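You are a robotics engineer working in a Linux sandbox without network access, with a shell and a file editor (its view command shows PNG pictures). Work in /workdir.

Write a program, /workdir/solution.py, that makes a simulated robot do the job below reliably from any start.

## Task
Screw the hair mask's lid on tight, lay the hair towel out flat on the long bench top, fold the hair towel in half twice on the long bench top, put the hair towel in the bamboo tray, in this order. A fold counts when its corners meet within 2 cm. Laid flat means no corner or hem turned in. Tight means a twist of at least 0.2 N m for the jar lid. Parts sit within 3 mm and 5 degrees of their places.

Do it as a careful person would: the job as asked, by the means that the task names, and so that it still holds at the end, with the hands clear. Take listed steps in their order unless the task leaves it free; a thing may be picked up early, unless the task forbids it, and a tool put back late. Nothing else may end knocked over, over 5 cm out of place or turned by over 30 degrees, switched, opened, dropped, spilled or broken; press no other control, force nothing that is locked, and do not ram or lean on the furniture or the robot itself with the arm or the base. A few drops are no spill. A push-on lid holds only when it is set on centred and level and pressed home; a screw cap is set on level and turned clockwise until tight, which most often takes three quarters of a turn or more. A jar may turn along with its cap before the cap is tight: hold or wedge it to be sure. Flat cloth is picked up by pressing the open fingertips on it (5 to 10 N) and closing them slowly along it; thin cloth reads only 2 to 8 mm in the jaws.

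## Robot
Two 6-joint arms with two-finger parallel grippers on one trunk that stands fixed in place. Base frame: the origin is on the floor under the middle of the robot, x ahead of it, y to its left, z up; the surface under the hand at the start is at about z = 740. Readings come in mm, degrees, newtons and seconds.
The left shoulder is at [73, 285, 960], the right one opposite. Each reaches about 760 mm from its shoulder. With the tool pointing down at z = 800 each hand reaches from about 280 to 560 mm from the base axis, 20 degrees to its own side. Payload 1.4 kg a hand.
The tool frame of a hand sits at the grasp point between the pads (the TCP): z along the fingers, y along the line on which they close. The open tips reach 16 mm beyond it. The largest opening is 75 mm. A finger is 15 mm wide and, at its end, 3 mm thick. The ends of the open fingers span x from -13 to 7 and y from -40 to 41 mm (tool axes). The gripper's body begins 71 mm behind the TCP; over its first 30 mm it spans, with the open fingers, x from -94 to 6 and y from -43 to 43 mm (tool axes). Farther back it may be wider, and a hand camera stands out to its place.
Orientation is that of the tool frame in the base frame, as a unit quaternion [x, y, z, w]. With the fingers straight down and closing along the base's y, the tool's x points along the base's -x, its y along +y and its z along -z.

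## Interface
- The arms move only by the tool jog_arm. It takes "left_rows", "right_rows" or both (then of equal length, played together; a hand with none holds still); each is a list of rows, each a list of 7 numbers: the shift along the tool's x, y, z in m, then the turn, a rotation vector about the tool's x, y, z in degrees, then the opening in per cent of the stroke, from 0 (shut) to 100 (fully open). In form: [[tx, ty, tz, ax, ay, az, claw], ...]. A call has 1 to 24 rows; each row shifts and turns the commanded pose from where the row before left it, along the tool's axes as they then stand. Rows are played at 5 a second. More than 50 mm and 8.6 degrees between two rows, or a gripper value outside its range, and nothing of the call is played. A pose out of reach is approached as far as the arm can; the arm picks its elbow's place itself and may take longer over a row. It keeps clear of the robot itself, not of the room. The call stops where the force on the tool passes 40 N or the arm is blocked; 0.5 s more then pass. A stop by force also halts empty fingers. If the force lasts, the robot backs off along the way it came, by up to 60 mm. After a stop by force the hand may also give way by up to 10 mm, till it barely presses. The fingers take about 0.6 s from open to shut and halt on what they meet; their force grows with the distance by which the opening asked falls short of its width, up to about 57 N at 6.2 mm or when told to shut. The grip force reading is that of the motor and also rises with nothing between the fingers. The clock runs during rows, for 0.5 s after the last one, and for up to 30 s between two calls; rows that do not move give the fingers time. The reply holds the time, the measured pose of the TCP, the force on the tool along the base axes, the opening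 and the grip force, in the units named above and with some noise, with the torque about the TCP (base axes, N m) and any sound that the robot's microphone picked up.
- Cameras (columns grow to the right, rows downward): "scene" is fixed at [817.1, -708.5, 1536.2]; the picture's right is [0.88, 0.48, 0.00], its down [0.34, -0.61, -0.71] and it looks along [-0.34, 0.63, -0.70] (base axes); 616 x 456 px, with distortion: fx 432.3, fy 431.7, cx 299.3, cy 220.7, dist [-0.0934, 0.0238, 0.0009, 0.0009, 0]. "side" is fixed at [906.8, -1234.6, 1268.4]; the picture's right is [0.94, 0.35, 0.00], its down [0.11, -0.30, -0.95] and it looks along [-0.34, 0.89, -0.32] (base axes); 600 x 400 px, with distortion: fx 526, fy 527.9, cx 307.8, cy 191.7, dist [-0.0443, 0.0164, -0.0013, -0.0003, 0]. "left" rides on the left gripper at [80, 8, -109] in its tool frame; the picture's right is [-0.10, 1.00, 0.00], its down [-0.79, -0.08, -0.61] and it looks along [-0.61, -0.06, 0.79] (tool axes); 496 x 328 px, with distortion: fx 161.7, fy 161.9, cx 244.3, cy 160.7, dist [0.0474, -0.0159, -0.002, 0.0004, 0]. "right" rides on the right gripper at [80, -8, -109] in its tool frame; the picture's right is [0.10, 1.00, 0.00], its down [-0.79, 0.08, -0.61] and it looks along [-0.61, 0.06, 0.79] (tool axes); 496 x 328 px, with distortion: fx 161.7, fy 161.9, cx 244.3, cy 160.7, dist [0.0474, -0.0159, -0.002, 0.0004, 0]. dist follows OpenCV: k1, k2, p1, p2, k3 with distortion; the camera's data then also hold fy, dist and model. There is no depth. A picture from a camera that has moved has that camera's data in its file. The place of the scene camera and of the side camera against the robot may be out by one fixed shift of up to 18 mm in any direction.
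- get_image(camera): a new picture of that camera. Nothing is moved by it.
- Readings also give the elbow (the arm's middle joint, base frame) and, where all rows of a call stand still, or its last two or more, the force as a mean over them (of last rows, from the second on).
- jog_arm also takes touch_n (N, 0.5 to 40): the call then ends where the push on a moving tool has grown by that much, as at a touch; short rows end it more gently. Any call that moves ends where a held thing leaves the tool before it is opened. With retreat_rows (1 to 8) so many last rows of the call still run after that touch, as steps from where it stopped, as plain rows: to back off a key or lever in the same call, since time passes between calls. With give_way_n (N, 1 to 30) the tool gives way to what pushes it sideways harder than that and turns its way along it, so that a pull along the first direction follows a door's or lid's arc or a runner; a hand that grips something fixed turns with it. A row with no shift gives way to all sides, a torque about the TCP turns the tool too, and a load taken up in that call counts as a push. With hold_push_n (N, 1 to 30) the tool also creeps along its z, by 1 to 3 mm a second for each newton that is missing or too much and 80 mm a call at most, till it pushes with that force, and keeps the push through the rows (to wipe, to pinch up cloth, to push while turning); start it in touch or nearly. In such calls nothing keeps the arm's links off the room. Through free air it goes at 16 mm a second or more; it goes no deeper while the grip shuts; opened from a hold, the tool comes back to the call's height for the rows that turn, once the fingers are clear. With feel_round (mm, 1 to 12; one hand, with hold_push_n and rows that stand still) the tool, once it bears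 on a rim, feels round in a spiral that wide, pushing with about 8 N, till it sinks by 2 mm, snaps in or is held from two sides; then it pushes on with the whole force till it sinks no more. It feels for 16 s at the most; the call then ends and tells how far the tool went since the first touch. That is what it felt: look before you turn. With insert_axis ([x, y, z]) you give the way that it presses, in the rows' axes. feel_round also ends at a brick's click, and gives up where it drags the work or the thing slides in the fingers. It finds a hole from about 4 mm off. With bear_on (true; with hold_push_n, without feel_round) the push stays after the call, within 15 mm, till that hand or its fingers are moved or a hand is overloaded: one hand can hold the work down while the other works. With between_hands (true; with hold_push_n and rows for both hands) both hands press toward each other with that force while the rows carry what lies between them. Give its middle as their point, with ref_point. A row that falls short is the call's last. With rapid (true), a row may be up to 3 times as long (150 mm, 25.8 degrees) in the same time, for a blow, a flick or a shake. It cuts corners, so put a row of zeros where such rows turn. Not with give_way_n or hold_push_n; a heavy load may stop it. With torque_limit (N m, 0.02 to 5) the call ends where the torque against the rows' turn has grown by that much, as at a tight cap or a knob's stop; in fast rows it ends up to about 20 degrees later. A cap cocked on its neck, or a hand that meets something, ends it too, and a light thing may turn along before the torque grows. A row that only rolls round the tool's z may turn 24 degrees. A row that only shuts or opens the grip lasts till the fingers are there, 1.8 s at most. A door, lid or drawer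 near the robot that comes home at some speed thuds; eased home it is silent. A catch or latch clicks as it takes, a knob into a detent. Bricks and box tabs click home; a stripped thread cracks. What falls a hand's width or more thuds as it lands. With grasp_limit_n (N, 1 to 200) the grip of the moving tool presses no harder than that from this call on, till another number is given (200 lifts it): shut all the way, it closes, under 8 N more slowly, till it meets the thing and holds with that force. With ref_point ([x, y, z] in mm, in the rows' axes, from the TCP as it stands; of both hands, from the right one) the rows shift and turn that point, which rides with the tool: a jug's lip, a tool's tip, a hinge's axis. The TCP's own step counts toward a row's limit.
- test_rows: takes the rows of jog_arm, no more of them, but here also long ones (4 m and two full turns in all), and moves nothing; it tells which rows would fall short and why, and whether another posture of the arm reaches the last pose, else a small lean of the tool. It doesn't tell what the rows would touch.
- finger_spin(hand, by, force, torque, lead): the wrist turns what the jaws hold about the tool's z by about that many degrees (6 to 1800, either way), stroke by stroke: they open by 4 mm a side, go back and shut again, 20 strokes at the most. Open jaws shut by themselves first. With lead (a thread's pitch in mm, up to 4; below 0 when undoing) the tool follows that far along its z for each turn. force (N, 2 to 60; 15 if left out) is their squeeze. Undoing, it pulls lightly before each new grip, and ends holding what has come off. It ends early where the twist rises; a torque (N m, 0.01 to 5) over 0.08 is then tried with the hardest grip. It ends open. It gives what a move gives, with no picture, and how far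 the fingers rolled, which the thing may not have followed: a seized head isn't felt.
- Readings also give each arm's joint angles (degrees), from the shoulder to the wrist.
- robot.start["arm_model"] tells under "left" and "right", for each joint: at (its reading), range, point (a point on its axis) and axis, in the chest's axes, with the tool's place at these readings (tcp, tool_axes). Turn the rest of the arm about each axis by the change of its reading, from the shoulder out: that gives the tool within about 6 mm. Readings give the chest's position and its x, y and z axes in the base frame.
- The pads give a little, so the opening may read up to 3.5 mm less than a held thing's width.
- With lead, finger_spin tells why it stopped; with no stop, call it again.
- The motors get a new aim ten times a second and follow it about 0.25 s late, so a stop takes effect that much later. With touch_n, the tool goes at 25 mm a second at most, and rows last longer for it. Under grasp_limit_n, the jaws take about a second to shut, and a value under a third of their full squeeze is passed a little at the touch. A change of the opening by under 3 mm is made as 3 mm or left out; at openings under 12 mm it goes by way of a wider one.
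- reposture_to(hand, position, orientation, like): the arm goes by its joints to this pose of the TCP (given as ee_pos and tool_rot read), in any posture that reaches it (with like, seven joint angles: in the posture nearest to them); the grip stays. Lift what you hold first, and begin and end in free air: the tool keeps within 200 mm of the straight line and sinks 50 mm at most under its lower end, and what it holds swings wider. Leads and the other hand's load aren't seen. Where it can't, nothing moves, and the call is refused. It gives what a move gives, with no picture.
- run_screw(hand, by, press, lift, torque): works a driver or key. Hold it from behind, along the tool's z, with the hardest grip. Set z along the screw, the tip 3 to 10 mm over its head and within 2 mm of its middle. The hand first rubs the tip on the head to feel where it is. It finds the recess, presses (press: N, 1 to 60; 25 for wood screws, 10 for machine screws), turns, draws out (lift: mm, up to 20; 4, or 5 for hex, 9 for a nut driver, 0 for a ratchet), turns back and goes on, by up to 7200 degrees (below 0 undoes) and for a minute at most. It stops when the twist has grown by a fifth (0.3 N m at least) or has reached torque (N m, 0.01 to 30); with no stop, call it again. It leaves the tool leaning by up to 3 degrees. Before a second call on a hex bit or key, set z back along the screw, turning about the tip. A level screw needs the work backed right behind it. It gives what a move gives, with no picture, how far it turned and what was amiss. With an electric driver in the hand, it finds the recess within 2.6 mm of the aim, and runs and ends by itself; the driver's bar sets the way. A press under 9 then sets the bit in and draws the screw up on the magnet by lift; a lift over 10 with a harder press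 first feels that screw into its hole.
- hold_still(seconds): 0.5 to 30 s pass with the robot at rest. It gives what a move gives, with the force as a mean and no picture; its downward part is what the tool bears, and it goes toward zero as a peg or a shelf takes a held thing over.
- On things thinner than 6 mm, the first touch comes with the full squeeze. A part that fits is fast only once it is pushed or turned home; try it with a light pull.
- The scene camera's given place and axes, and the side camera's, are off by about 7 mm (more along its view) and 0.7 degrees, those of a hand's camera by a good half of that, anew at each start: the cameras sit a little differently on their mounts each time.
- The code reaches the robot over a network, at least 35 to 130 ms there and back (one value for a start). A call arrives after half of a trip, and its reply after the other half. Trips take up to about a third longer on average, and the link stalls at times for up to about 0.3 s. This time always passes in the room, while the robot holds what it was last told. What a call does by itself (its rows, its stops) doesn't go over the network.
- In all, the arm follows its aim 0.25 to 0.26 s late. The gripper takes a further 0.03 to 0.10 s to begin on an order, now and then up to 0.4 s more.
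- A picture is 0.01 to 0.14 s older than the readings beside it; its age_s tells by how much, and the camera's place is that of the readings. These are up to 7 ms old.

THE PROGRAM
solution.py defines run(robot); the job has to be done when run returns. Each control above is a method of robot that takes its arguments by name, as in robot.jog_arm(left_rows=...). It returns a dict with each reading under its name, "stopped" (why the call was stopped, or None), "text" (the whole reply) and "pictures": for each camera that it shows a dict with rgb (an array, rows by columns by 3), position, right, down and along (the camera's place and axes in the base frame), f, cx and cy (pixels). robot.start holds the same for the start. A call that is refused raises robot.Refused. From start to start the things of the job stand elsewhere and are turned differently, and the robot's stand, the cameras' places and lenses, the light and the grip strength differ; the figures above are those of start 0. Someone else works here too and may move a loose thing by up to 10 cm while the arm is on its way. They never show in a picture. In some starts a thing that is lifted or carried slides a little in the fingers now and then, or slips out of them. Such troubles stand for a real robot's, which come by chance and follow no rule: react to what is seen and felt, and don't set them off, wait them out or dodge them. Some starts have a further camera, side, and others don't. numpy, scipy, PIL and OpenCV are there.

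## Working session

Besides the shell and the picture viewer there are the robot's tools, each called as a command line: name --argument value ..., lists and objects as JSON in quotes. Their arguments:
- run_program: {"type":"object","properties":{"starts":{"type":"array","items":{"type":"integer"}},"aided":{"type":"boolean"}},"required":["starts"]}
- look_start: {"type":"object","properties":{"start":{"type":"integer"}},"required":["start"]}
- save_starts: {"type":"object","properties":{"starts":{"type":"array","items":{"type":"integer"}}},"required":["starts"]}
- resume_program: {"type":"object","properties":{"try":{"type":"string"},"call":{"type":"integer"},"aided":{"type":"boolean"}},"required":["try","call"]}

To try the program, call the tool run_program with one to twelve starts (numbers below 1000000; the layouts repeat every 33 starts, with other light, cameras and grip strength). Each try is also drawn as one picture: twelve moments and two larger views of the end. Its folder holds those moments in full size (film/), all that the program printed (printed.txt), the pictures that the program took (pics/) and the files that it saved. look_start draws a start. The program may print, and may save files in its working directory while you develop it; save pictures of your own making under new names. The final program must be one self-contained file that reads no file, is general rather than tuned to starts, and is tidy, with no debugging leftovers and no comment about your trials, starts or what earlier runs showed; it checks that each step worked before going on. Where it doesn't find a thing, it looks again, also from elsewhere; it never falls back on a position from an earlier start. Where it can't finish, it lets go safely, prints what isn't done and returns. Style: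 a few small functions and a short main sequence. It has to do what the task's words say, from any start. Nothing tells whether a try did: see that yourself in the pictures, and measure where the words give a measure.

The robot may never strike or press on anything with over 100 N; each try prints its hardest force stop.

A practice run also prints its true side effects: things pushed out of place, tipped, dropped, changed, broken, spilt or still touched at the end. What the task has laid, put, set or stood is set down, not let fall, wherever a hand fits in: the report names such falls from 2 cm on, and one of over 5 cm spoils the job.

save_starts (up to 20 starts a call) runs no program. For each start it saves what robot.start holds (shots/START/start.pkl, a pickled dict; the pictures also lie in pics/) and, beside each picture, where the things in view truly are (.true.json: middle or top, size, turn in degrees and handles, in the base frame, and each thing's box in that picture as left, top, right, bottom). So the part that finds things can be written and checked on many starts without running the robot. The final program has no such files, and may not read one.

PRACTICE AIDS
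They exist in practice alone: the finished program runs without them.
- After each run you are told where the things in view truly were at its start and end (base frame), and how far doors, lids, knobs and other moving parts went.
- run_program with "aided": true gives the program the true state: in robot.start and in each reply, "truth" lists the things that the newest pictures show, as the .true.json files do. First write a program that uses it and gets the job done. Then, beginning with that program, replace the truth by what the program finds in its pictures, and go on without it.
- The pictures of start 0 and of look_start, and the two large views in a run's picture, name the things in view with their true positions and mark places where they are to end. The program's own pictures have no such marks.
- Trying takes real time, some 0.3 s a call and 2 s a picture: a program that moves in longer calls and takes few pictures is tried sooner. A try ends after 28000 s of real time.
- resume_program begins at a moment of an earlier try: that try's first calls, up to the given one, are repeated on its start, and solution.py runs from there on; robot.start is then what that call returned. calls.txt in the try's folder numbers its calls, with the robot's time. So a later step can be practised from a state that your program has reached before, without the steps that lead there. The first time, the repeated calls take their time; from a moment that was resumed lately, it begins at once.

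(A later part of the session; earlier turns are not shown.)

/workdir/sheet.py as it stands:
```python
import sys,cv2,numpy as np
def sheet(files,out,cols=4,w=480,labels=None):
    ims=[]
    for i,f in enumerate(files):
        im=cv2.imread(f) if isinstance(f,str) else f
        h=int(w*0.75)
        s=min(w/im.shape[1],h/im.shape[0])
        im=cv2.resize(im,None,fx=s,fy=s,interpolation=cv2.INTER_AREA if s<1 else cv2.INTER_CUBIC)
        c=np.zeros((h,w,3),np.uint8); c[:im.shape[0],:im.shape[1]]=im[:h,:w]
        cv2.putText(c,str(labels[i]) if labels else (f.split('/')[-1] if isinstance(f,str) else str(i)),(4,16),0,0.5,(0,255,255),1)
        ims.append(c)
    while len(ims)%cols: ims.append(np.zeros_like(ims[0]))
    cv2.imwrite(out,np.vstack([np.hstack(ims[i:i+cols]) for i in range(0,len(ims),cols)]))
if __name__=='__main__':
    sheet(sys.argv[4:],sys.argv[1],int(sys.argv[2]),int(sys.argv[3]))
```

```bash
cd /workdir; ls -R runs | head -60; cat runs/003_start0/calls.txt; cut -c1-400 runs/003_start0/printed.txt | head -90
```

```text
runs:
003_start0

runs/003_start0:
calls.txt
film
film.png
pics
printed.txt
solution.py

runs/003_start0/film:
00_0s.png
01_0s.png
02_5s.png
03_5s.png
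04_5s.png
05_5s.png
06_7s.png
07_7s.png
08_7s.png
09_7s.png
10_7s.png
11_7s.png

runs/003_start0/pics:
000_left.json
000_left.png
000_right.json
000_right.png
000_scene.json
000_scene.png
000_side.json
000_side.png
002_right.json
002_right.png
006_right.json
006_right.png
009_scene.json
009_scene.png
1 1.6 s jog_arm
2 1.7 s get_image
3 4.3 s hold_still
4 5.5 s jog_arm
5 5.6 s get_image
6 6.8 s jog_arm
7 6.9 s test_rows
8 7.0 s get_image
/workdir/runs/003_start0 ['.link', 'solution.py', 'printed.txt', 'pics'] True
['Refused', 'start']
dict_keys(['stopped', 'text', 'time_s', 'left_ee_pos', 'left_tool_rot', 'left_contact_force', 'left_wrist_torque', 'left_finger_gap', 'left_grip_force', 'left_joint angles', 'left_elbow', 'right_ee_pos', 'right_tool_rot', 'right_contact_force', 'right_wrist_torque', 'right_finger_gap', 'right_grip_force', 'right_joint angles', 'right_elbow', 'chest position', 'chest axes', 'truth', 'pictures', 'ar
[{'name': 'hair mask jar', 'centre': [503.0, -192.0, 768.0], 'size': [56.0, 56.0, 56.0], 'yaw': -104.0, 'tilt': 0, 'foot_top_z': [740.0, 796.0]}, {'name': 'jar lid', 'centre': [346.0, -233.0, 755.0], 'size': [58.0, 58.0, 14.0], 'yaw': 155.0, 'tilt': 0, 'foot_top_z': [748.0, 762.0]}, {'name': 'hair towel', 'centre': [625.0, -387.0, 758.0], 'corners': [[553.0, -541.0, 743.0], [747.0, -415.0, 743.0],
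0.8565011024475098
time_s: 1.6
left_ee_pos: [272.0, 18.4, 989.1]
left_tool_rot: [0.002, 1.0, -0.004, 0.002]
left_contact_force: [0.5, 0.2, -0.3]
left_wrist_torque: [-0.02, -0.01, 0.01]
left_finger_gap: 75.0
left_grip_force: 0.0
left_joint angles: [47.7, 24.2, 0.0, 73.0, 82.3, 89.8, 47.5]
left_elbow: [145.9, 204.9, 1201.0]
right_ee_pos: [397.0, -232.8, 880.4]
right_tool_rot: [0.0, 1.0, 0.001, 0.001]
right_contact_force: [-5.7, -1.0, -1.0]
right_wrist_torque: [0.0, 0.01, 0.07]
right_finger_gap: 75.0
right_grip_force: 0.0
right_joint angles: [10.0, 28.2, 0.0, 92.2, 59.6, 89.9, 10.0]
right_elbow: [201.9, -275.0, 1193.1]
right joints allow a turn about the tool's z of: [110.0, -130.0]
chest position: [0.1, -0.1, 960.0]
chest axes: [[1.0, 0.0, 0.0], [0.0, 1.0, 0.0], [0.0, 0.0, 1.0]]
dict_keys(['stopped', 'text', 'time_s', 'left_ee_pos', 'left_tool_rot', 'left_contact_force', 'left_wrist_torque', 'left_finger_gap', 'left_grip_force', 'left_joint angles', 'left_elbow', 'right_ee_pos', 'right_tool_rot', 'right_contact_force', 'right_wrist_torque', 'right_finger_gap', 'right_grip_force', 'right_joint angles', 'right_elbow', "right joints allow a turn about the tool's z of", 'ches
[{'name': 'hair mask jar', 'centre': [503.0, -192.0, 768.0], 'size': [56.0, 56.0, 56.0], 'yaw': -104.0, 'tilt': 0, 'foot_top_z': [740.0, 796.0]}, {'name': 'jar lid', 'centre': [346.0, -233.0, 755.0], 'size': [58.0, 58.0, 14.0], 'yaw': 155.0, 'tilt': 0, 'foot_top_z': [748.0, 762.0]}, {'name': 'hair towel', 'centre': [625.0, -387.0, 758.0], 'corners': [[553.0, -541.0, 743.0], [747.0, -415.0, 743.0],
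0.6332075595855713 dict_keys(['stopped', 'text', 'taken', 'truth', 'pictures']) taken
1.0443425178527832 time_s: 4.3
left_ee_pos: [272.0, 18.4, 989.1]
left_tool_rot: [0.002, 1.0, -0.004, 0.002]
left_contact_force: [0.5, 0.3, 0.7]
left_mean force: [-0.33, 0.29, -0.34]
left_wrist_torque: [-0.02, -0.03, 0.01]
left_finger_gap: 75.0
left_grip_force: 0.0
left_joint angles: [47.7, 24.2, 0.0, 73.0, 82.3, 89.8, 47.5]
left_elbow: [145.9, 204.9, 1201.0]
right_ee_pos: [397.4, -232.6, 880.2]
right_tool_rot: [0.0, 1.0, 0.001, 0.001]
right_contact_force: [-4.5, -0.7, 0.4]
right_mean force: [-4.46, -1.28, -0.36]
right_wrist_torque: [0.01, 0.01, -0.01]
right_finger_gap: 75.0
right_grip_force: 0.2
right_joint angles: [10.0, 28.3, 0.0, 92.1, 59.5, 89.9, 9.9]
right_elbow: [203.0, -275.1, 1193.1]
chest position: [0.1, -0.1, 960.0]
chest axes: [[1.0, 0.0, 0.0], [0.0, 1.0, 0.0], [0.0, 0.0, 1.0]]
0.6234931945800781 time_s: 5.5
left_ee_pos: [272.0, 18.4, 989.1]
left_tool_rot: [0.002, 1.0, -0.004, 0.002]
left_contact_force: [0.0, -0.3, 0.1]
left_mean force: [-0.15, 0.05, -0.33]
left_wrist_torque: [-0.04, 0.0, -0.01]
left_finger_gap: 75.0
left_grip_force: 0.0
left_joint angles: [47.7, 24.2, 0.0, 73.0, 82.3, 89.8, 47.5]
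left_elbow: [145.9, 204.9, 1201.0]
right_ee_pos: [398.0, -232.5, 880.0]
right_tool_rot: [0.0, 1.0, 0.002, 0.001]
right_contact_force: [-3.2, -1.3, -0.8]
right_mean force: [-4.87, -1.24, -0.48]
right_wrist_torque: [0.0, 0.01, -0.01]
right_finger_gap: 0.0
right_grip_force: 43.4
right_joint angles: [10.0, 28.4, 0.0, 91.9, 59.6, 89.8, 9.9]
right_elbow: [203.1, -275.0, 1192.0]
right joints allow a turn about the tool's z of: [110.0, -130.0]
chest position: [0.1, -0.1, 960.0]
chest axes: [[1.0, 0.0, 0.0], [0.0, 1.0, 0.0], [0.0, 0.0, 1.0]]
2.3664393424987793 time_s: 6.8
left_ee_pos: [272.0, 18.4, 989.1]
left_tool_rot: [0.002, 1.0, -0.004, 0.002]
left_contact_force: [-0.7, -0.2, -0.4]
left_mean force: [0.05, 0.1, -0.06]
left_wrist_torque: [0.03, -0.03, 0.01]
left_finger_gap: 75.0
left_grip_force: 0.0
left_joint angles: [47.7, 24.2, 0.0, 73.0, 82.3, 89.8, 47.5]
left_elbow: [145.9, 204.9, 1201.0]
right_ee_pos: [399.3, -231.9, 879.6]
right_tool_rot: [0.0, 1.0, 0.001, 0.0]
right_contact_force: [-0.6, -1.4, -0.6]
right_mean force: [-1.53, -0.63, 0.24]
right_wrist_torque: [-0.05, 0.02, -0.01]
right_finger_gap: 74.8
right_grip_force: 0.1
right_joint angles: [10.0, 28.8, 0.0, 91.4, 59.8, 89.9, 10.0]
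right_elbow: [205.0, -274.1, 1191.0]
```

View /workdir/runs/003_start0/film.png

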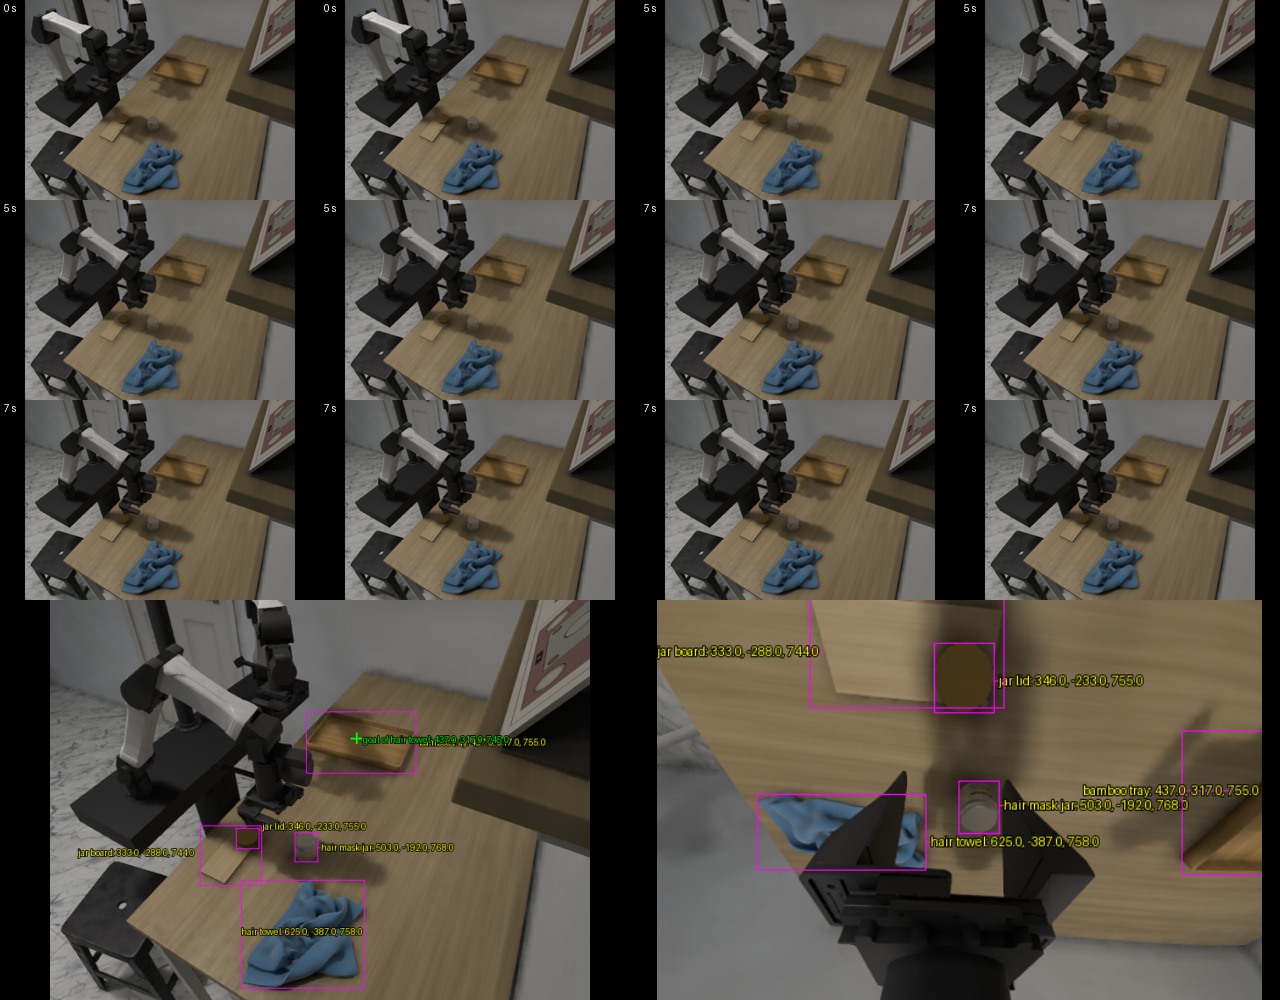

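```bash
cd /workdir; cat > dev/cam.py <<'E'
import numpy as np, cv2, json
def load(p):
    c=json.load(open(p+'.json')); c['rgb']=cv2.imread(p+'.png')[:,:,::-1].copy(); return c
def KD(c): return np.array([[c['f'],0,c['cx']],[0,c.get('fy',c['f']),c['cy']],[0,0,1.]]), np.array(c.get('dist',[0]*5),float)
def RT(c): return np.array([c['right'],c['down'],c['along']],float), np.array(c['position'],float)
def proj(c,P):
    R,t=RT(c);K,D=KD(c); Q=(np.atleast_2d(P)-t)@R.T
    z=np.maximum(Q[:,2],1e-3); x=Q[:,0]/z;y=Q[:,1]/z;r2=x*x+y*y
    k=1+D[0]*r2+D[1]*r2*r2
    u=x*k+2*D[2]*x*y+D[3]*(r2+2*x*x); v=y*k+D[2]*(r2+2*y*y)+2*D[3]*x*y
    o=np.stack([K[0,0]*u+K[0,2],K[1,1]*v+K[1,2]],1); o[(Q[:,2]<=1)|(r2>3.6)]=-1e4
    return o
def rect(c,size,yaw,z,n=40):
    a=np.radians(yaw);u=np.array([np.cos(a),np.sin(a)]);v=np.array([-u[1],u[0]])
    C=[np.array(c[:2])+sx*u*size[0]/2+sy*v*size[1]/2 for sx,sy in[(1,1),(-1,1),(-1,-1),(1,-1),(1,1)]]
    P=np.vstack([np.linspace(C[i],C[i+1],n) for i in range(4)]); return np.c_[P,np.full(len(P),z)]
def circ(c,r,z,n=60):
    a=np.linspace(0,2*np.pi,n);return np.c_[c[0]+r*np.cos(a),c[1]+r*np.sin(a),np.full(n,z)]
def overlay(c,things,s=2,gain=1.5):
    im=cv2.resize(np.clip(c['rgb'][:,:,::-1]*gain,0,255).astype(np.uint8),None,fx=s,fy=s,interpolation=cv2.INTER_CUBIC)
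    for t in things:
        n=t['name']
        if n=='long bench top': P=rect(t['top'],t['size'],t['yaw'],740,150)
        elif n in('jar board','bamboo tray'): P=rect(t['centre'],t['size'],t['yaw'],t['foot_top_z'][1])
        elif n in('jar lid','hair mask jar'): P=circ(t['centre'],t['size'][0]/2,t['foot_top_z'][1])
        elif n=='hair towel': P=np.array(t['own_corners'])
        else: continue
        for u in proj(c,P):
            if abs(u).max()<3000: cv2.circle(im,tuple(int(x) for x in (u+.5)*s),1 if n!='hair towel' else 3,(0,0,255),-1)
    return im
E
python3 -c "
import sys; sys.path.insert(0,'dev')
from cam import *
T=json.load(open('shots/0/pics/000_scene.true.json'))['things']
ims=[overlay(load(p),T) for p in ['runs/003_start0/pics/000_left','runs/003_start0/pics/000_right','runs/003_start0/pics/002_right','runs/003_start0/pics/006_right']]
cv2.imwrite('/tmp/a.png',np.vstack([np.hstack(ims[:2]),np.hstack(ims[2:])]))
"
```

```text
(no output)
```

View /tmp/a.png

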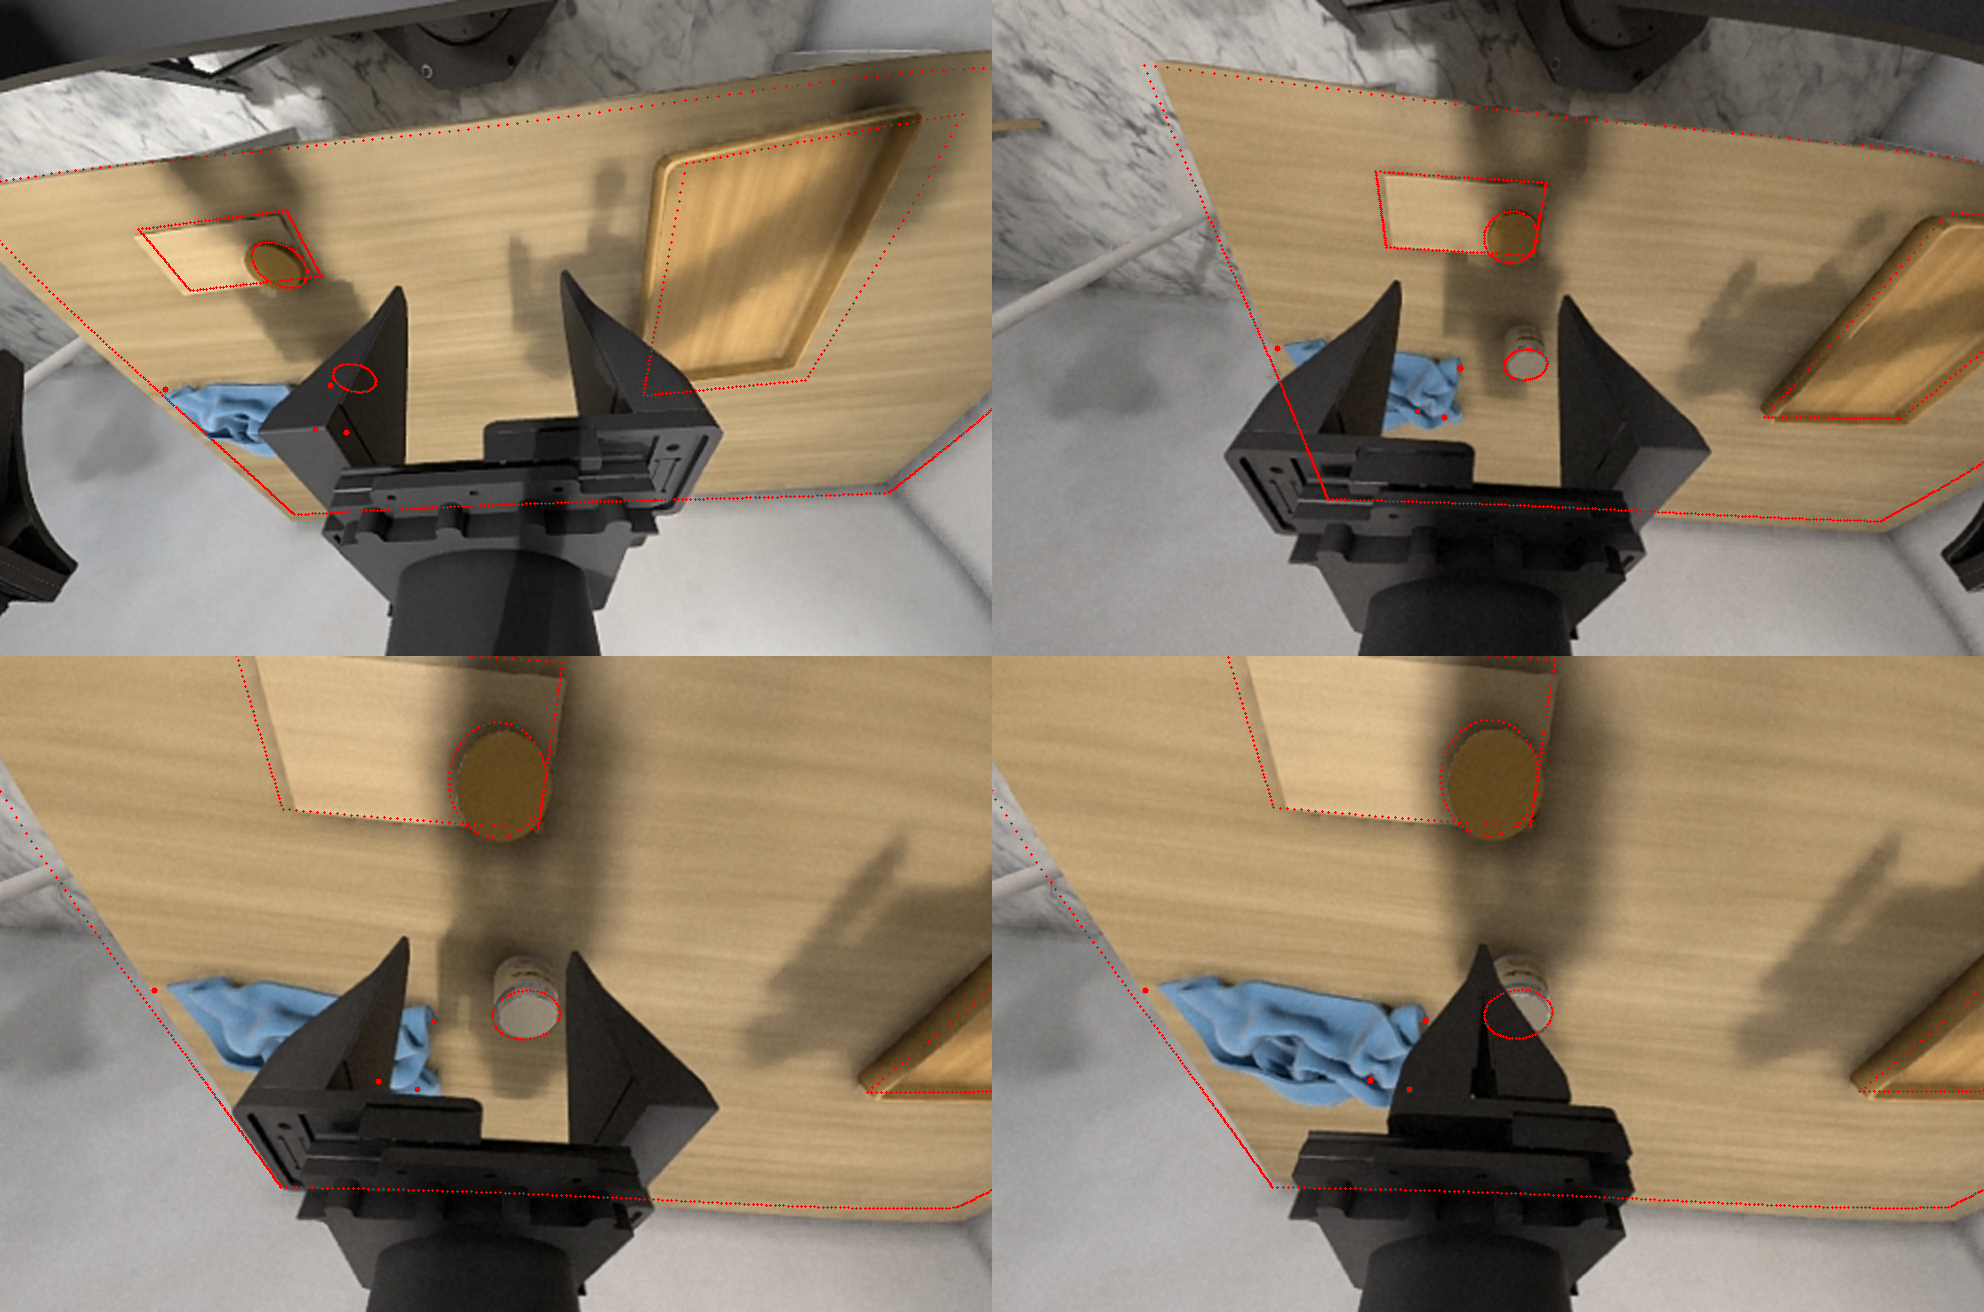

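```bash
cd /workdir; cat > dev/lib0.py <<'E'
import numpy as np, time, os, pickle
from scipy.spatial.transform import Rotation as Rot
np.set_printoptions(precision=1,suppress=True,linewidth=200)
BASE={'left':np.array([60.,300.]),'right':np.array([60.,-300.])}
LO=np.array([-148,-88,2,-88,2,-118.]);HI=np.array([173,118,175,88,178,118.])
def Rz(a): return Rot.from_euler('z',a,degrees=True).as_matrix()
def Ry(a): return Rot.from_euler('y',a,degrees=True).as_matrix()
def Rx(a): return Rot.from_euler('x',a,degrees=True).as_matrix()
DOWN=np.array([[-1,0,0],[0,1,0],[0,0,-1.]])
def ori(az,tilt=0,roll=0):
    """fingers lean by tilt towards azimuth az; roll turns about the fingers (ccw from above)"""
    return Rz(az)@Ry(-tilt)@Rz(roll)@DOWN
def azim(h,p):
    d=np.asarray(p)[:2]-BASE[h]; return np.degrees(np.arctan2(d[1],d[0]))
def ik(h,p,R):
    C=np.asarray(p,float)-44*R[:,0]-166.4*R[:,2]
    d=C[:2]-BASE[h]; a=np.degrees(np.arctan2(d[1],d[0]))
    M=Rz(-a)@R; z=M[:,2]
    q5=np.degrees(np.arcsin(np.clip(z[1],-1,1)))
    pitch=np.degrees(np.arctan2(z[0],-z[2]))
    N=(Ry(-pitch)@Rx(q5)).T@M@DOWN.T
    q6=np.degrees(np.arctan2(N[1,0],N[0,0]))
    r=np.hypot(*d)-20-73.9*np.sin(np.radians(pitch)); hh=C[2]-960+73.9*np.cos(np.radians(pitch))
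    L=np.hypot(r,hh); c=(L*L-264**2-252.3**2)/(2*264*252.3)
    if c>1: return None
    e=np.arccos(c)
    s=np.degrees(np.arctan2(r,hh)-np.arctan2(252.3*np.sin(e),264+252.3*np.cos(e)))
    q3=np.degrees(e)+13.76
    return np.array([a,s,q3,180-pitch-s-q3,90+q5,q6])
def margin(h,p,R):
    q=ik(h,p,R)
    if q is None: return -99
    return min((q-LO).min(),(HI-q).min(),q[2]-13.76-10)
def pose(r,h):
    return np.array(r[h+'_ee_pos'],float), Rot.from_quat(r[h+'_tool_rot']).as_matrix()
class Bot:
    def __init__(s,robot):
        s.robot=robot; s.r=robot.start; s.truth=robot.start.get('truth')
        s.cmd={h:pose(s.r,h) for h in BASE}
        s.grip={h:(100 if s.r[h+'_finger_gap']>70 else 0 if s.r[h+'_finger_gap']<15 or s.r[h+'_grip_force']>5 else s.r[h+'_finger_gap']/.75) for h in BASE}
    def pose(s,h): return pose(s.r,h)
    def T(s,n): return [t for t in s.truth if t['name']==n][0]
    def took(s,r):
        if 'time_s' in r: s.r=r
        if r.get('truth'): s.truth=r['truth']
        return r
    def pic(s,c):
        r=s.took(s.robot.get_image(camera=c)); return r['pictures'][c]
    def sync(s,h): s.cmd[h]=s.pose(h)
    def play(s,paths,**kw):
        """paths: hand -> list of (p,R,grip), equal lengths"""
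        n=len(next(iter(paths.values())))
        for i in range(0,n,24):
            a={}
            for h,P in paths.items():
                p,R=s.cmd[h]; rows=[]
                for p1,R1,g in P[i:i+24]:
                    rows.append([float(x) for x in (*(R.T@(p1-p)/1000),*Rot.from_matrix(R.T@R1).as_rotvec(degrees=True),g)])
                    p,R=p1,R1; s.grip[h]=g
                a[h+'_rows']=rows; s.cmd[h]=(p,R)
            r=s.took(s.robot.jog_arm(**a,**kw))
            if r['stopped'] or 'hold_push_n' in kw:
                if r['stopped']: print('  stopped:',r['stopped'])
                for h in paths: s.sync(h)
                if r['stopped']: return r
        return r
    def move(s,step=40,dstep=7.5,n=1,**kw):
        goals={h:kw.pop(h) for h in BASE if h in kw}
        paths={h:[] for h in goals}; cur={h:(*s.cmd[h],s.grip[h]) for h in goals}
        goals={h:(g if isinstance(g,list) else [g]) for h,g in goals.items()}
        for k in range(len(next(iter(goals.values())))):
            G={};m=n
            for h in goals:
                g=list(goals[h][k])+[None]*2
                G[h]=[cur[h][i] if g[i] is None else g[i] for i in range(3)]; G[h][0]=np.array(G[h][0],float)
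                rv=Rot.from_matrix(cur[h][1].T@G[h][1]).as_rotvec(degrees=True); G[h].append(rv)
                m=int(max(m,np.ceil(np.linalg.norm(G[h][0]-cur[h][0])/step),np.ceil(np.linalg.norm(rv)/dstep)))
            for h in goals:
                p,R,g=cur[h]
                for i in range(1,m+1):
                    paths[h].append((p+(G[h][0]-p)*i/m,R@Rot.from_rotvec(G[h][3]*i/m,degrees=True).as_matrix(),g+(G[h][2]-g)*i/m))
                cur[h]=tuple(G[h][:3])
        for h in paths:
            mm=min(margin(h,p,R) for p,R,g in paths[h])
            if mm<0: print('  WARN margin',h,mm)
        return s.play(paths,**kw)
    def show(s,h,tag=''):
        p,R=s.pose(h); r=s.r
        print(tag,'t',r['time_s'],h,'p',p,'cmd-p',s.cmd[h][0]-p,'F',r[h+'_contact_force'],'T',r[h+'_wrist_torque'],'gap',r[h+'_finger_gap'],'gf',r[h+'_grip_force'],flush=True)
    def towel(s,tag=''):
        t=s.T('hair towel'); print(tag,'towel',t['own_corners'],t['lies_open'],t['top_z'],flush=True); return np.array(t['own_corners'])
E
python3 -c "
import sys,pickle; sys.path.insert(0,'dev')
from lib0 import *
for i in [0,2,34,39]:
    d=pickle.load(open(f'shots/{i}/start.pkl','rb'))
    for h in BASE: print(h,ik(h,*pose(d,h)),d[h+'_joint angles'])
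for t in [0,15,30,45,60,90]:
    out=[]
    for z in [750,850,950,1050,1150,1250,1350]:
        ok=[r for r in range(100,900,5) if margin('right',[60+r,-300,z],ori(0,t))>2]
        out.append((z,ok[0],ok[-1]) if ok else None)
    print(t,out)
"
cat > solution.py <<'E'
import sys; sys.path.insert(0,'/workdir/dev')
from lib0 import *
def pinch(b,h,p,R,force=6,open_=50):
    b.move(**{h:([p[0],p[1],800],R,open_)}); b.show(h,'above')
    b.pic(h)
    b.move(**{h:([p[0],p[1],735],)},step=5,touch_n=4); b.show(h,'touch')
    b.pic(h)
    b.move(**{h:(None,None,0)},n=8,hold_push_n=force); b.show(h,'shut')
    b.pic(h)
def run(robot):
    b=Bot(robot); t=time.time()
    c=b.towel()
    p=c[1]+[-25,0,0]
    p=c[0]+[10,-15,0]
    R=ori(azim('right',p),30)
    b.move(left=([300,300,1000],ori(0,0)),right=([450,-280,950],R))
    pinch(b,'right',p,R)
    print(time.time()-t)
    b.move(right=([p[0],p[1],900],)); b.show('right'); b.pic('scene'); b.towel()
    b.move(right=([600,-280,1350],ori(0,80))); b.show('right'); b.pic('scene');b.pic('side'); b.pic('left'); b.pic('right'); b.towel()
    print(time.time()-t)
    b.move(right=([550,0,1350],ori(30,80))); b.show('right'); b.towel()
    b.took(robot.hold_still(seconds=1)); b.towel()
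    b.took(robot.hold_still(seconds=1)); b.towel()
    b.pic('scene');b.pic('side'); b.pic('left'); b.pic('right'); b.towel()
    print(time.time()-t)
E
```

```text
left [-47.7  24.2  73.1  82.3  89.9  47.5] [47.7, 24.2, 0.0, 73.0, 82.3, 89.8, 47.5]
right [  5.8  -0.3 103.3  76.9  90.3  -5.9] [5.9, -0.2, 0.0, 103.2, 77.0, 89.7, 5.9]
left [-50.8  30.9  62.9  85.7  89.5  50.6] [50.8, 30.9, 0.0, 63.0, 85.7, 89.5, 50.5]
right [-54.6   2.5 100.4  76.7  89.6  54.4] [-54.6, 2.6, 0.0, 100.4, 76.6, 90.4, -54.4]
left [ 11.4   6.8  96.1  77.4  90.7 -11.3] [-11.5, 6.9, 0.0, 96.1, 77.4, 90.7, -11.3]
right [-1.3  6.2 96.1 76.9 90.4  1.8] [-1.3, 6.2, 0.0, 96.1, 76.9, 89.6, -1.9]
left [-0.3 26.6 93.3 59.6 90.3 -0.3] [0.3, 26.7, 0.0, 93.3, 59.7, 90.4, -0.3]
right [-57.    2.1  90.2  87.2  89.5  56.9] [-56.9, 2.2, 0.0, 90.2, 87.2, 90.5, -56.9]
0 [(750, 100, 485), (850, 100, 470), (950, 100, 410), None, None, None, None]
15 [(750, 130, 550), (850, 100, 535), (950, 100, 495), (1050, 140, 400), None, None, None]
30 [(750, 195, 615), (850, 100, 600), (950, 100, 565), (1050, 100, 500), (1150, 245, 345), None, None]
45 [(750, 255, 670), (850, 185, 660), (950, 100, 635), (1050, 100, 580), (1150, 120, 490), None, None]
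60 [(750, 335, 715), (850, 290, 715), (950, 160, 695), (1050, 125, 655), (1150, 125, 580), (1250, 140, 455), None]
90 [(750, 595, 745), (850, 540, 765), (950, 350, 770), (1050, 225, 755), (1150, 170, 715), (1250, 170, 650), (1350, 170, 530)]/workdir/dev/lib0.py:26: RuntimeWarning: invalid value encountered in arccos
  e=np.arccos(c)
```

run_program --starts '[0]' --aided true

```text
start 0: the program ran to its end; ended at 18 s after 21 calls; force stops 0; side effects: none; picture: runs/004_start0/film.png
truly, at the start (base frame, mm): hair mask jar middle [503.0, -192.0, 768.0], turned -104.0 degrees; jar lid middle [346.0, -233.0, 755.0], turned 155.0 degrees; hair towel middle [625.0, -387.0, 758.0], its own corners [[570.0, -276.0, 743.0], [698.0, -297.0, 743.0], [675.0, -343.0, 749.0], [553.0, -541.0, 743.0]], 33% lying open; long bench top top [635.0, 135.0, 740.0], turned -90.0 degrees; towel basket top [437.0, 317.0, 745.0], turned -86.0 degrees; jar board middle [333.0, -288.0, 744.0], turned -88.0 degrees; bamboo tray middle [437.0, 317.0, 755.0], turned -86.0 degrees
truly, at the end (base frame, mm): hair mask jar middle [503.0, -192.0, 768.0], turned -104.0 degrees; jar lid middle [346.0, -233.0, 755.0], turned 155.0 degrees; hair towel middle [626.0, -386.0, 758.0], its own corners [[571.0, -274.0, 743.0], [698.0, -297.0, 743.0], [675.0, -343.0, 749.0], [553.0, -541.0, 743.0]], 33% lying open; long bench top top [635.0, 135.0, 740.0], turned -90.0 degrees; towel basket top [437.0, 317.0, 745.0], turned -86.0 degrees; bamboo tray middle [437.0, 317.0, 755.0], turned -86.0 degrees
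 towel [[570.0, -276.0, 743.0], [698.0, -297.0, 743.0], [675.0, -343.0, 749.0], [553.0, -541.0, 743.0]] 0.33 792.0
above t 3.9 right p [ 580.  -287.2  801.8] cmd-p [ 0.  -3.8 -1.8] F [-10.7, -0.3, 0.1] T [-0.04, -0.08, -0.03] gap 37.0 gf 0.1
  stopped: stopped in row 4 (right hand): the force on the tool changed by as much as was asked; the commanded pose now lies on the row's line, as far along as the tool got
touch t 5.4 right p [ 581.8 -287.4  793. ] cmd-p [0. 0. 0.] F [-0.4, 0.9, -0.8] T [-0.01, 0.01, -0.01] gap 37.0 gf 0.1
shut t 7.9 right p [ 597.  -286.9  776.4] cmd-p [0. 0. 0.] F [-5.8, -0.1, 0.8] T [-0.04, -0.02, 0.02] gap 0.0 gf 43.8
11.895766496658325
 t 9.4 right p [ 578.9 -288.8  886.3] cmd-p [ 1.1 -2.2 13.7] F [-5.9, 0.7, -3.3] T [0.0, -0.11, -0.06] gap 0.0 gf 43.8
 towel [[571.0, -274.0, 743.0], [698.0, -297.0, 743.0], [675.0, -343.0, 749.0], [553.0, -541.0, 743.0]] 0.33 792.0
  WARN margin right -99
 t 12.2 right p [ 596.9 -285.8 1254.8] cmd-p [ 3.1  5.8 95.2] F [-1.5, -1.4, 0.0] T [0.04, -0.09, 0.05] gap 0.0 gf 44.0
 towel [[571.0, -274.0, 743.0], [698.0, -297.0, 743.0], [675.0, -343.0, 749.0], [553.0, -541.0, 743.0]] 0.33 792.0
19.88007879257202
  WARN margin right -99
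 t 14.2 right p [ 563.8 -124.  1258.4] cmd-p [-13.8 124.   91.6] F [-1.1, -0.1, -0.6] T [0.01, -0.11, -0.05] gap 0.0 gf 44.0
 towel [[571.0, -274.0, 743.0], [698.0, -297.0, 743.0], [675.0, -343.0, 749.0], [553.0, -541.0, 743.0]] 0.33 792.0
 towel [[571.0, -274.0, 743.0], [698.0, -297.0, 743.0], [675.0, -343.0, 749.0], [553.0, -541.0, 743.0]] 0.33 792.0
 towel [[571.0, -274.0, 743.0], [698.0, -297.0, 743.0], [675.0, -343.0, 749.0], [553.0, -541.0, 743.0]] 0.33 792.0
 towel [[571.0, -274.0, 743.0], [698.0, -297.0, 743.0], [675.0, -343.0, 749.0], [553.0, -541.0, 743.0]] 0.33 792.0
25.779057502746582
```

```bash
cd /workdir; cat > solution.py <<'E'
import sys; sys.path.insert(0,'/workdir/dev')
from lib0 import *
def pinch(b,h,p,R,force=6,open_=50):
    b.move(**{h:([p[0],p[1],800],R,open_)}); b.show(h,'above')
    for z in [780,770,765,760,755,750,745,740]:
        b.move(**{h:([p[0],p[1],z],)},step=10); b.show(h,'z%d'%z)
    b.pic(h)
    b.move(**{h:(None,None,0)},n=8); b.show(h,'shut')
    b.pic(h)
def run(robot):
    b=Bot(robot); t=time.time()
    c=b.towel()
    p=c[0]+[0,-15,0]
    R=ori(azim('right',p),30)
    b.move(left=([300,300,1000],ori(0,0)),right=([450,-280,950],R))
    pinch(b,'right',p,R)
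    print(time.time()-t)
    b.move(right=([p[0],p[1],900],)); b.show('right'); b.pic('scene'); b.towel()
    b.move(right=([560,-280,1330],ori(0,90))); b.show('right'); b.pic('scene');b.pic('side'); b.pic('left'); b.pic('right'); b.towel()
    print(time.time()-t)
    b.move(right=([480,0,1330],ori(35,90))); b.show('right'); b.towel()
    b.took(robot.hold_still(seconds=1)); b.towel()
    b.took(robot.hold_still(seconds=1)); b.towel()
    b.pic('scene');b.pic('side'); b.pic('left'); b.pic('right'); b.towel()
    print(time.time()-t)
E
```

```text
(no output)
```

run_program --starts '[0]' --aided true

```text
start 0: the program ran to its end; ended at 25 s after 27 calls; force stops 0; side effects: hair towel is still touched; picture: runs/005_start0/film.png
truly, at the start (base frame, mm): hair mask jar middle [503.0, -192.0, 768.0], turned -104.0 degrees; jar lid middle [346.0, -233.0, 755.0], turned 155.0 degrees; hair towel middle [625.0, -387.0, 758.0], its own corners [[570.0, -276.0, 743.0], [698.0, -297.0, 743.0], [675.0, -343.0, 749.0], [553.0, -541.0, 743.0]], 33% lying open; long bench top top [635.0, 135.0, 740.0], turned -90.0 degrees; towel basket top [437.0, 317.0, 745.0], turned -86.0 degrees; jar board middle [333.0, -288.0, 744.0], turned -88.0 degrees; bamboo tray middle [437.0, 317.0, 755.0], turned -86.0 degrees
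truly, at the end (base frame, mm): hair mask jar middle [503.0, -192.0, 768.0], turned -104.0 degrees; jar lid middle [346.0, -233.0, 755.0], turned 155.0 degrees; hair towel middle [510.0, 1.0, 1114.0], its own corners [[445.0, 5.0, 1283.0], [531.0, 44.0, 1064.0], [581.0, -41.0, 894.0], [406.0, -9.0, 998.0]], 11% lying open; long bench top top [635.0, 135.0, 740.0], turned -90.0 degrees; towel basket top [437.0, 317.0, 745.0], turned -86.0 degrees; bamboo tray middle [437.0, 317.0, 755.0], turned -86.0 degrees
 towel [[570.0, -276.0, 743.0], [698.0, -297.0, 743.0], [675.0, -343.0, 749.0], [553.0, -541.0, 743.0]] 0.33 792.0
above t 3.8 right p [ 568.6 -286.7  801.2] cmd-p [ 1.4 -4.3 -1.2] F [-8.4, -0.1, 0.2] T [-0.07, 0.05, -0.05] gap 37.0 gf 0.1
z780 t 4.8 right p [ 574.3 -288.5  787.3] cmd-p [-4.3 -2.5 -7.3] F [1.9, 0.5, 1.4] T [-0.02, 0.11, -0.08] gap 37.0 gf 0.1
z770 t 5.7 right p [ 575.4 -288.9  777.8] cmd-p [-5.4 -2.1 -7.8] F [0.7, 0.6, 2.6] T [-0.02, 0.1, -0.02] gap 37.0 gf 0.0
z765 t 6.5 right p [ 575.6 -289.2  774.6] cmd-p [-5.6 -1.8 -9.6] F [-1.1, -0.5, 1.9] T [0.03, 0.06, -0.07] gap 37.0 gf 0.0
z760 t 7.3 right p [ 576.4 -289.2  771.6] cmd-p [ -6.4  -1.8 -11.6] F [-3.1, 0.0, 4.0] T [-0.03, 0.06, -0.04] gap 37.0 gf 0.1
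z755 t 8.1 right p [ 578.3 -288.9  769.8] cmd-p [ -8.3  -2.1 -14.8] F [-1.1, 0.4, 4.2] T [-0.07, 0.05, -0.07] gap 37.0 gf 0.0
z750 t 8.9 right p [ 580.3 -289.4  768.7] cmd-p [-10.3  -1.6 -18.7] F [-0.6, 0.3, 4.8] T [-0.04, 0.08, -0.05] gap 37.0 gf 0.0
z745 t 9.7 right p [ 583.4 -289.2  768.1] cmd-p [-13.4  -1.8 -23.1] F [-1.5, 0.5, 7.2] T [-0.04, 0.11, -0.05] gap 37.0 gf 0.0
z740 t 10.6 right p [ 585.8 -289.4  767.4] cmd-p [-15.8  -1.6 -27.4] F [-4.6, 0.0, 7.7] T [-0.07, 0.05, -0.05] gap 37.0 gf 0.1
shut t 14.0 right p [ 590.  -291.   766.8] cmd-p [-20.    0.  -26.8] F [-1.5, 0.2, 5.8] T [-0.1, 0.02, -0.04] gap 2.7 gf 56.6
25.13116431236267
 t 15.5 right p [ 568.  -291.8  890.4] cmd-p [2.  0.8 9.6] F [-3.2, -0.6, -2.5] T [-0.05, -0.07, -0.03] gap 2.7 gf 57.2
 towel [[532.0, -252.0, 833.0], [703.0, -297.0, 746.0], [676.0, -341.0, 749.0], [553.0, -541.0, 743.0]] 0.36 878.0
 t 18.4 right p [ 557.7 -280.1 1321.8] cmd-p [2.3 0.1 8.2] F [-1.6, -1.3, -3.7] T [0.03, 0.11, 0.11] gap 2.7 gf 57.2
 towel [[525.0, -275.0, 1279.0], [606.0, -231.0, 1064.0], [649.0, -300.0, 888.0], [488.0, -309.0, 996.0]] 0.11 1321.0
40.03162121772766
 t 21.4 right p [ 481.9   -2.9 1325.8] cmd-p [-1.9  2.9  4.2] F [-4.7, -3.4, -6.8] T [-0.02, 0.01, -0.09] gap 2.4 gf 56.8
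 towel [[445.0, 5.0, 1284.0], [514.0, 99.0, 1075.0], [562.0, 58.0, 891.0], [392.0, 43.0, 1004.0]] 0.12 1323.0
 towel [[445.0, 5.0, 1283.0], [533.0, 36.0, 1063.0], [584.0, -65.0, 898.0], [411.0, -31.0, 998.0]] 0.12 1323.0
 towel [[444.0, 7.0, 1285.0], [520.0, 66.0, 1066.0], [560.0, 10.0, 888.0], [389.0, 41.0, 1006.0]] 0.1 1323.0
 towel [[445.0, 5.0, 1283.0], [530.0, 45.0, 1064.0], [579.0, -37.0, 893.0], [404.0, -6.0, 999.0]] 0.11 1323.0
51.65040731430054
```

```bash
cd /workdir; cat > dev/ps.py <<'E'
import sys,glob,cv2,numpy as np
sys.path.insert(0,'/workdir')
from sheet import sheet
# usage: ps.py run cols width [patterns...]
run=glob.glob('/workdir/runs/%03d_*'%int(sys.argv[1]))[0]
pats=sys.argv[4:] or ['*']
fs=[]
for p in pats: fs+=sorted(glob.glob(run+'/pics/'+p+'.png')) if '/' not in p else sorted(glob.glob(run+'/'+p))
if not sys.argv[4:]: fs=[f for f in fs if '/000_' not in f]
ims=[]
for f in fs:
    im=cv2.imread(f); g=min(2.0,200/np.percentile(im,97)); ims.append(np.clip(im*max(g,1),0,255).astype(np.uint8))
sheet(ims,'/tmp/a.png',int(sys.argv[2]),int(sys.argv[3]),[f.split('/')[-1][:-4] for f in fs])
E
python3 dev/ps.py 5 4 480
```

```text
(no output)
```

View /tmp/a.png

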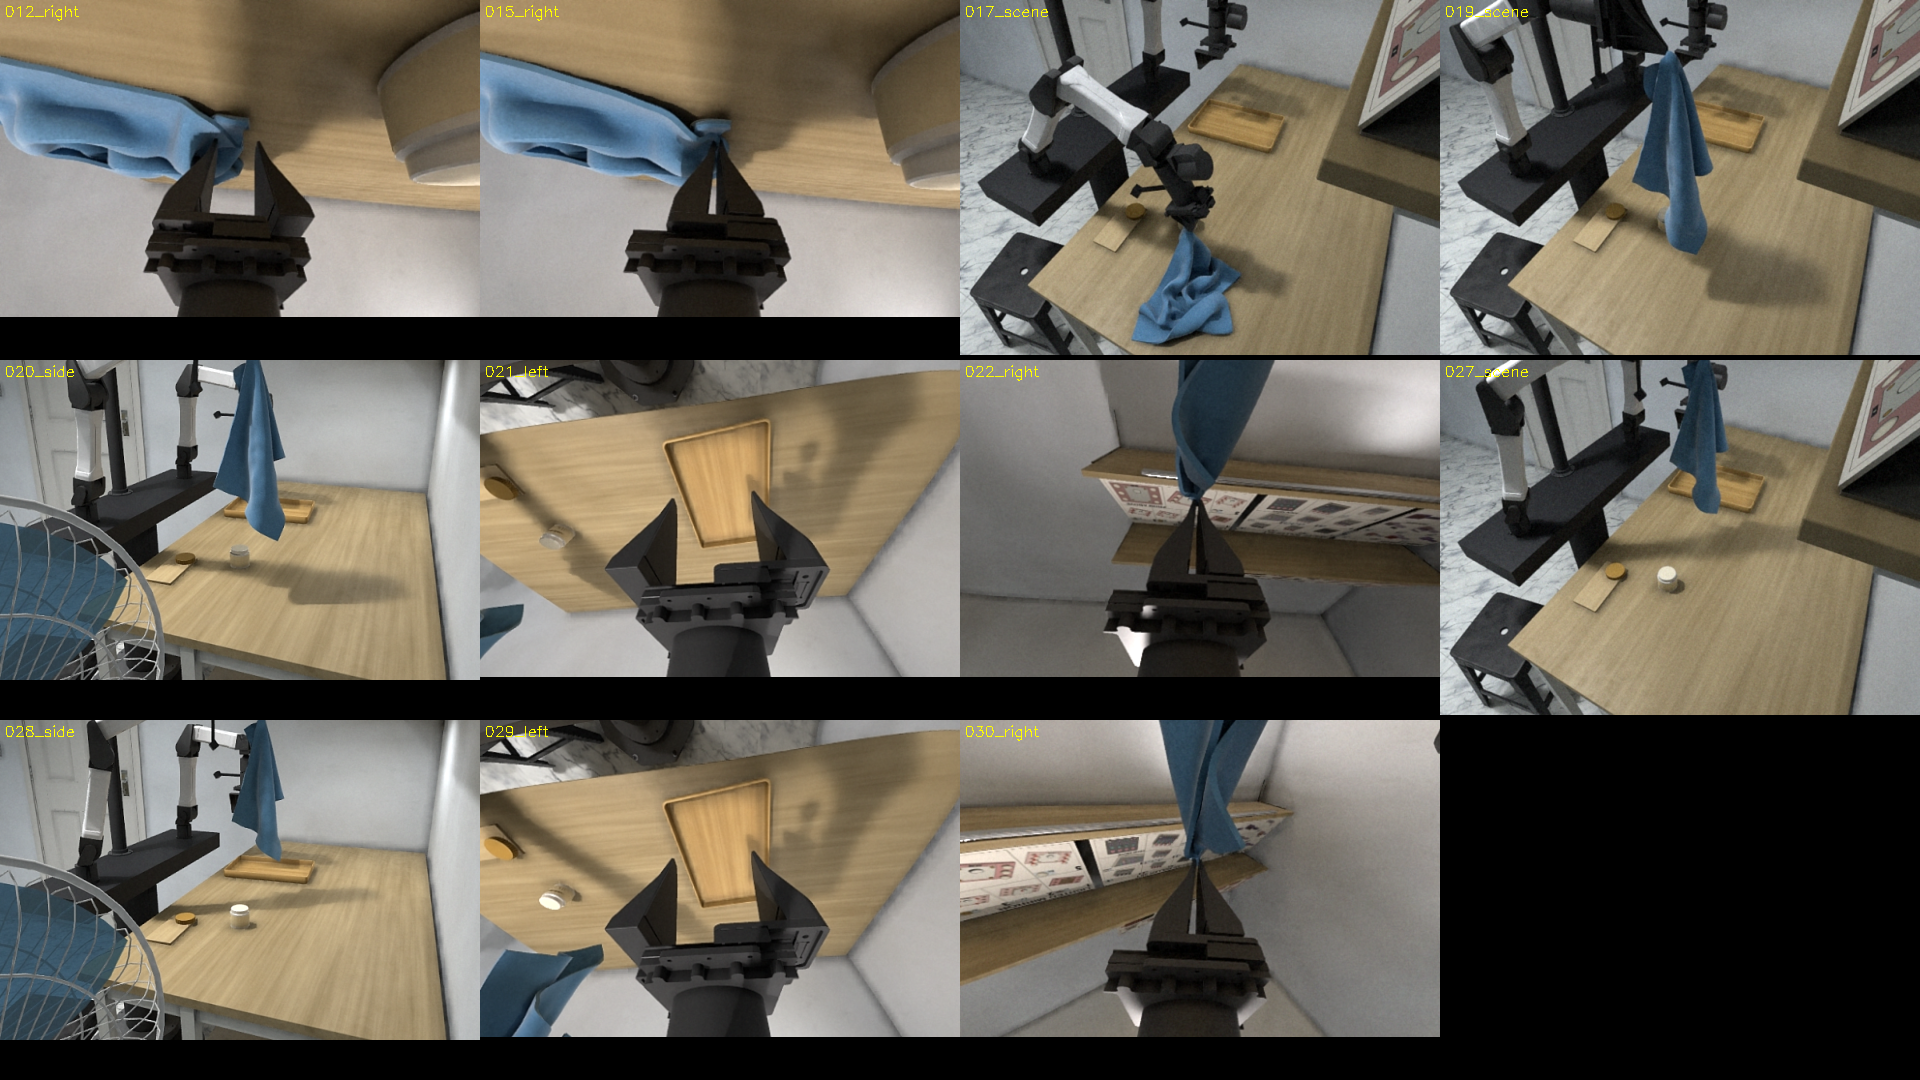

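```bash
cd /workdir; cat > solution.py <<'E'
import sys; sys.path.insert(0,'/workdir/dev')
from lib0 import *
def run(robot):
    b=Bot(robot); t=time.time(); log=[]
    def shot():
        for h in BASE:
            p=b.pic(h); log.append(dict(h=h,pic=p,r={k:v for k,v in b.r.items() if k not in('pictures','truth','text')}))
    shot()
    #  x, |y|, z, az, tilt, roll
    P=[(300,250,1000,0,0,0),(420,200,950,0,0,0),(420,200,950,0,0,60),(420,200,950,0,0,-60),(350,350,1000,0,-15,0),(500,300,1000,0,25,0),(600,250,900,0,30,0),(450,130,900,-15,10,0),(450,130,880,-15,10,-70),(300,450,900,30,0,0),(300,450,900,30,0,-90),(450,300,1120,0,45,0),(400,300,860,0,0,0),(400,300,960,0,0,0),(300,250,1000,0,0,0)]
    for x,y,z,az,ti,ro in P:
        b.move(left=([x,y,z],ori(az,ti,ro)),right=([x,-y,z],ori(-az,ti,-ro)))
        shot()
    pickle.dump(dict(log=log,truth=b.truth,start={k:v for k,v in robot.start.items()}),open('cal.pkl','wb'))
    print(time.time()-t)
E
```

```text
(no output)
```

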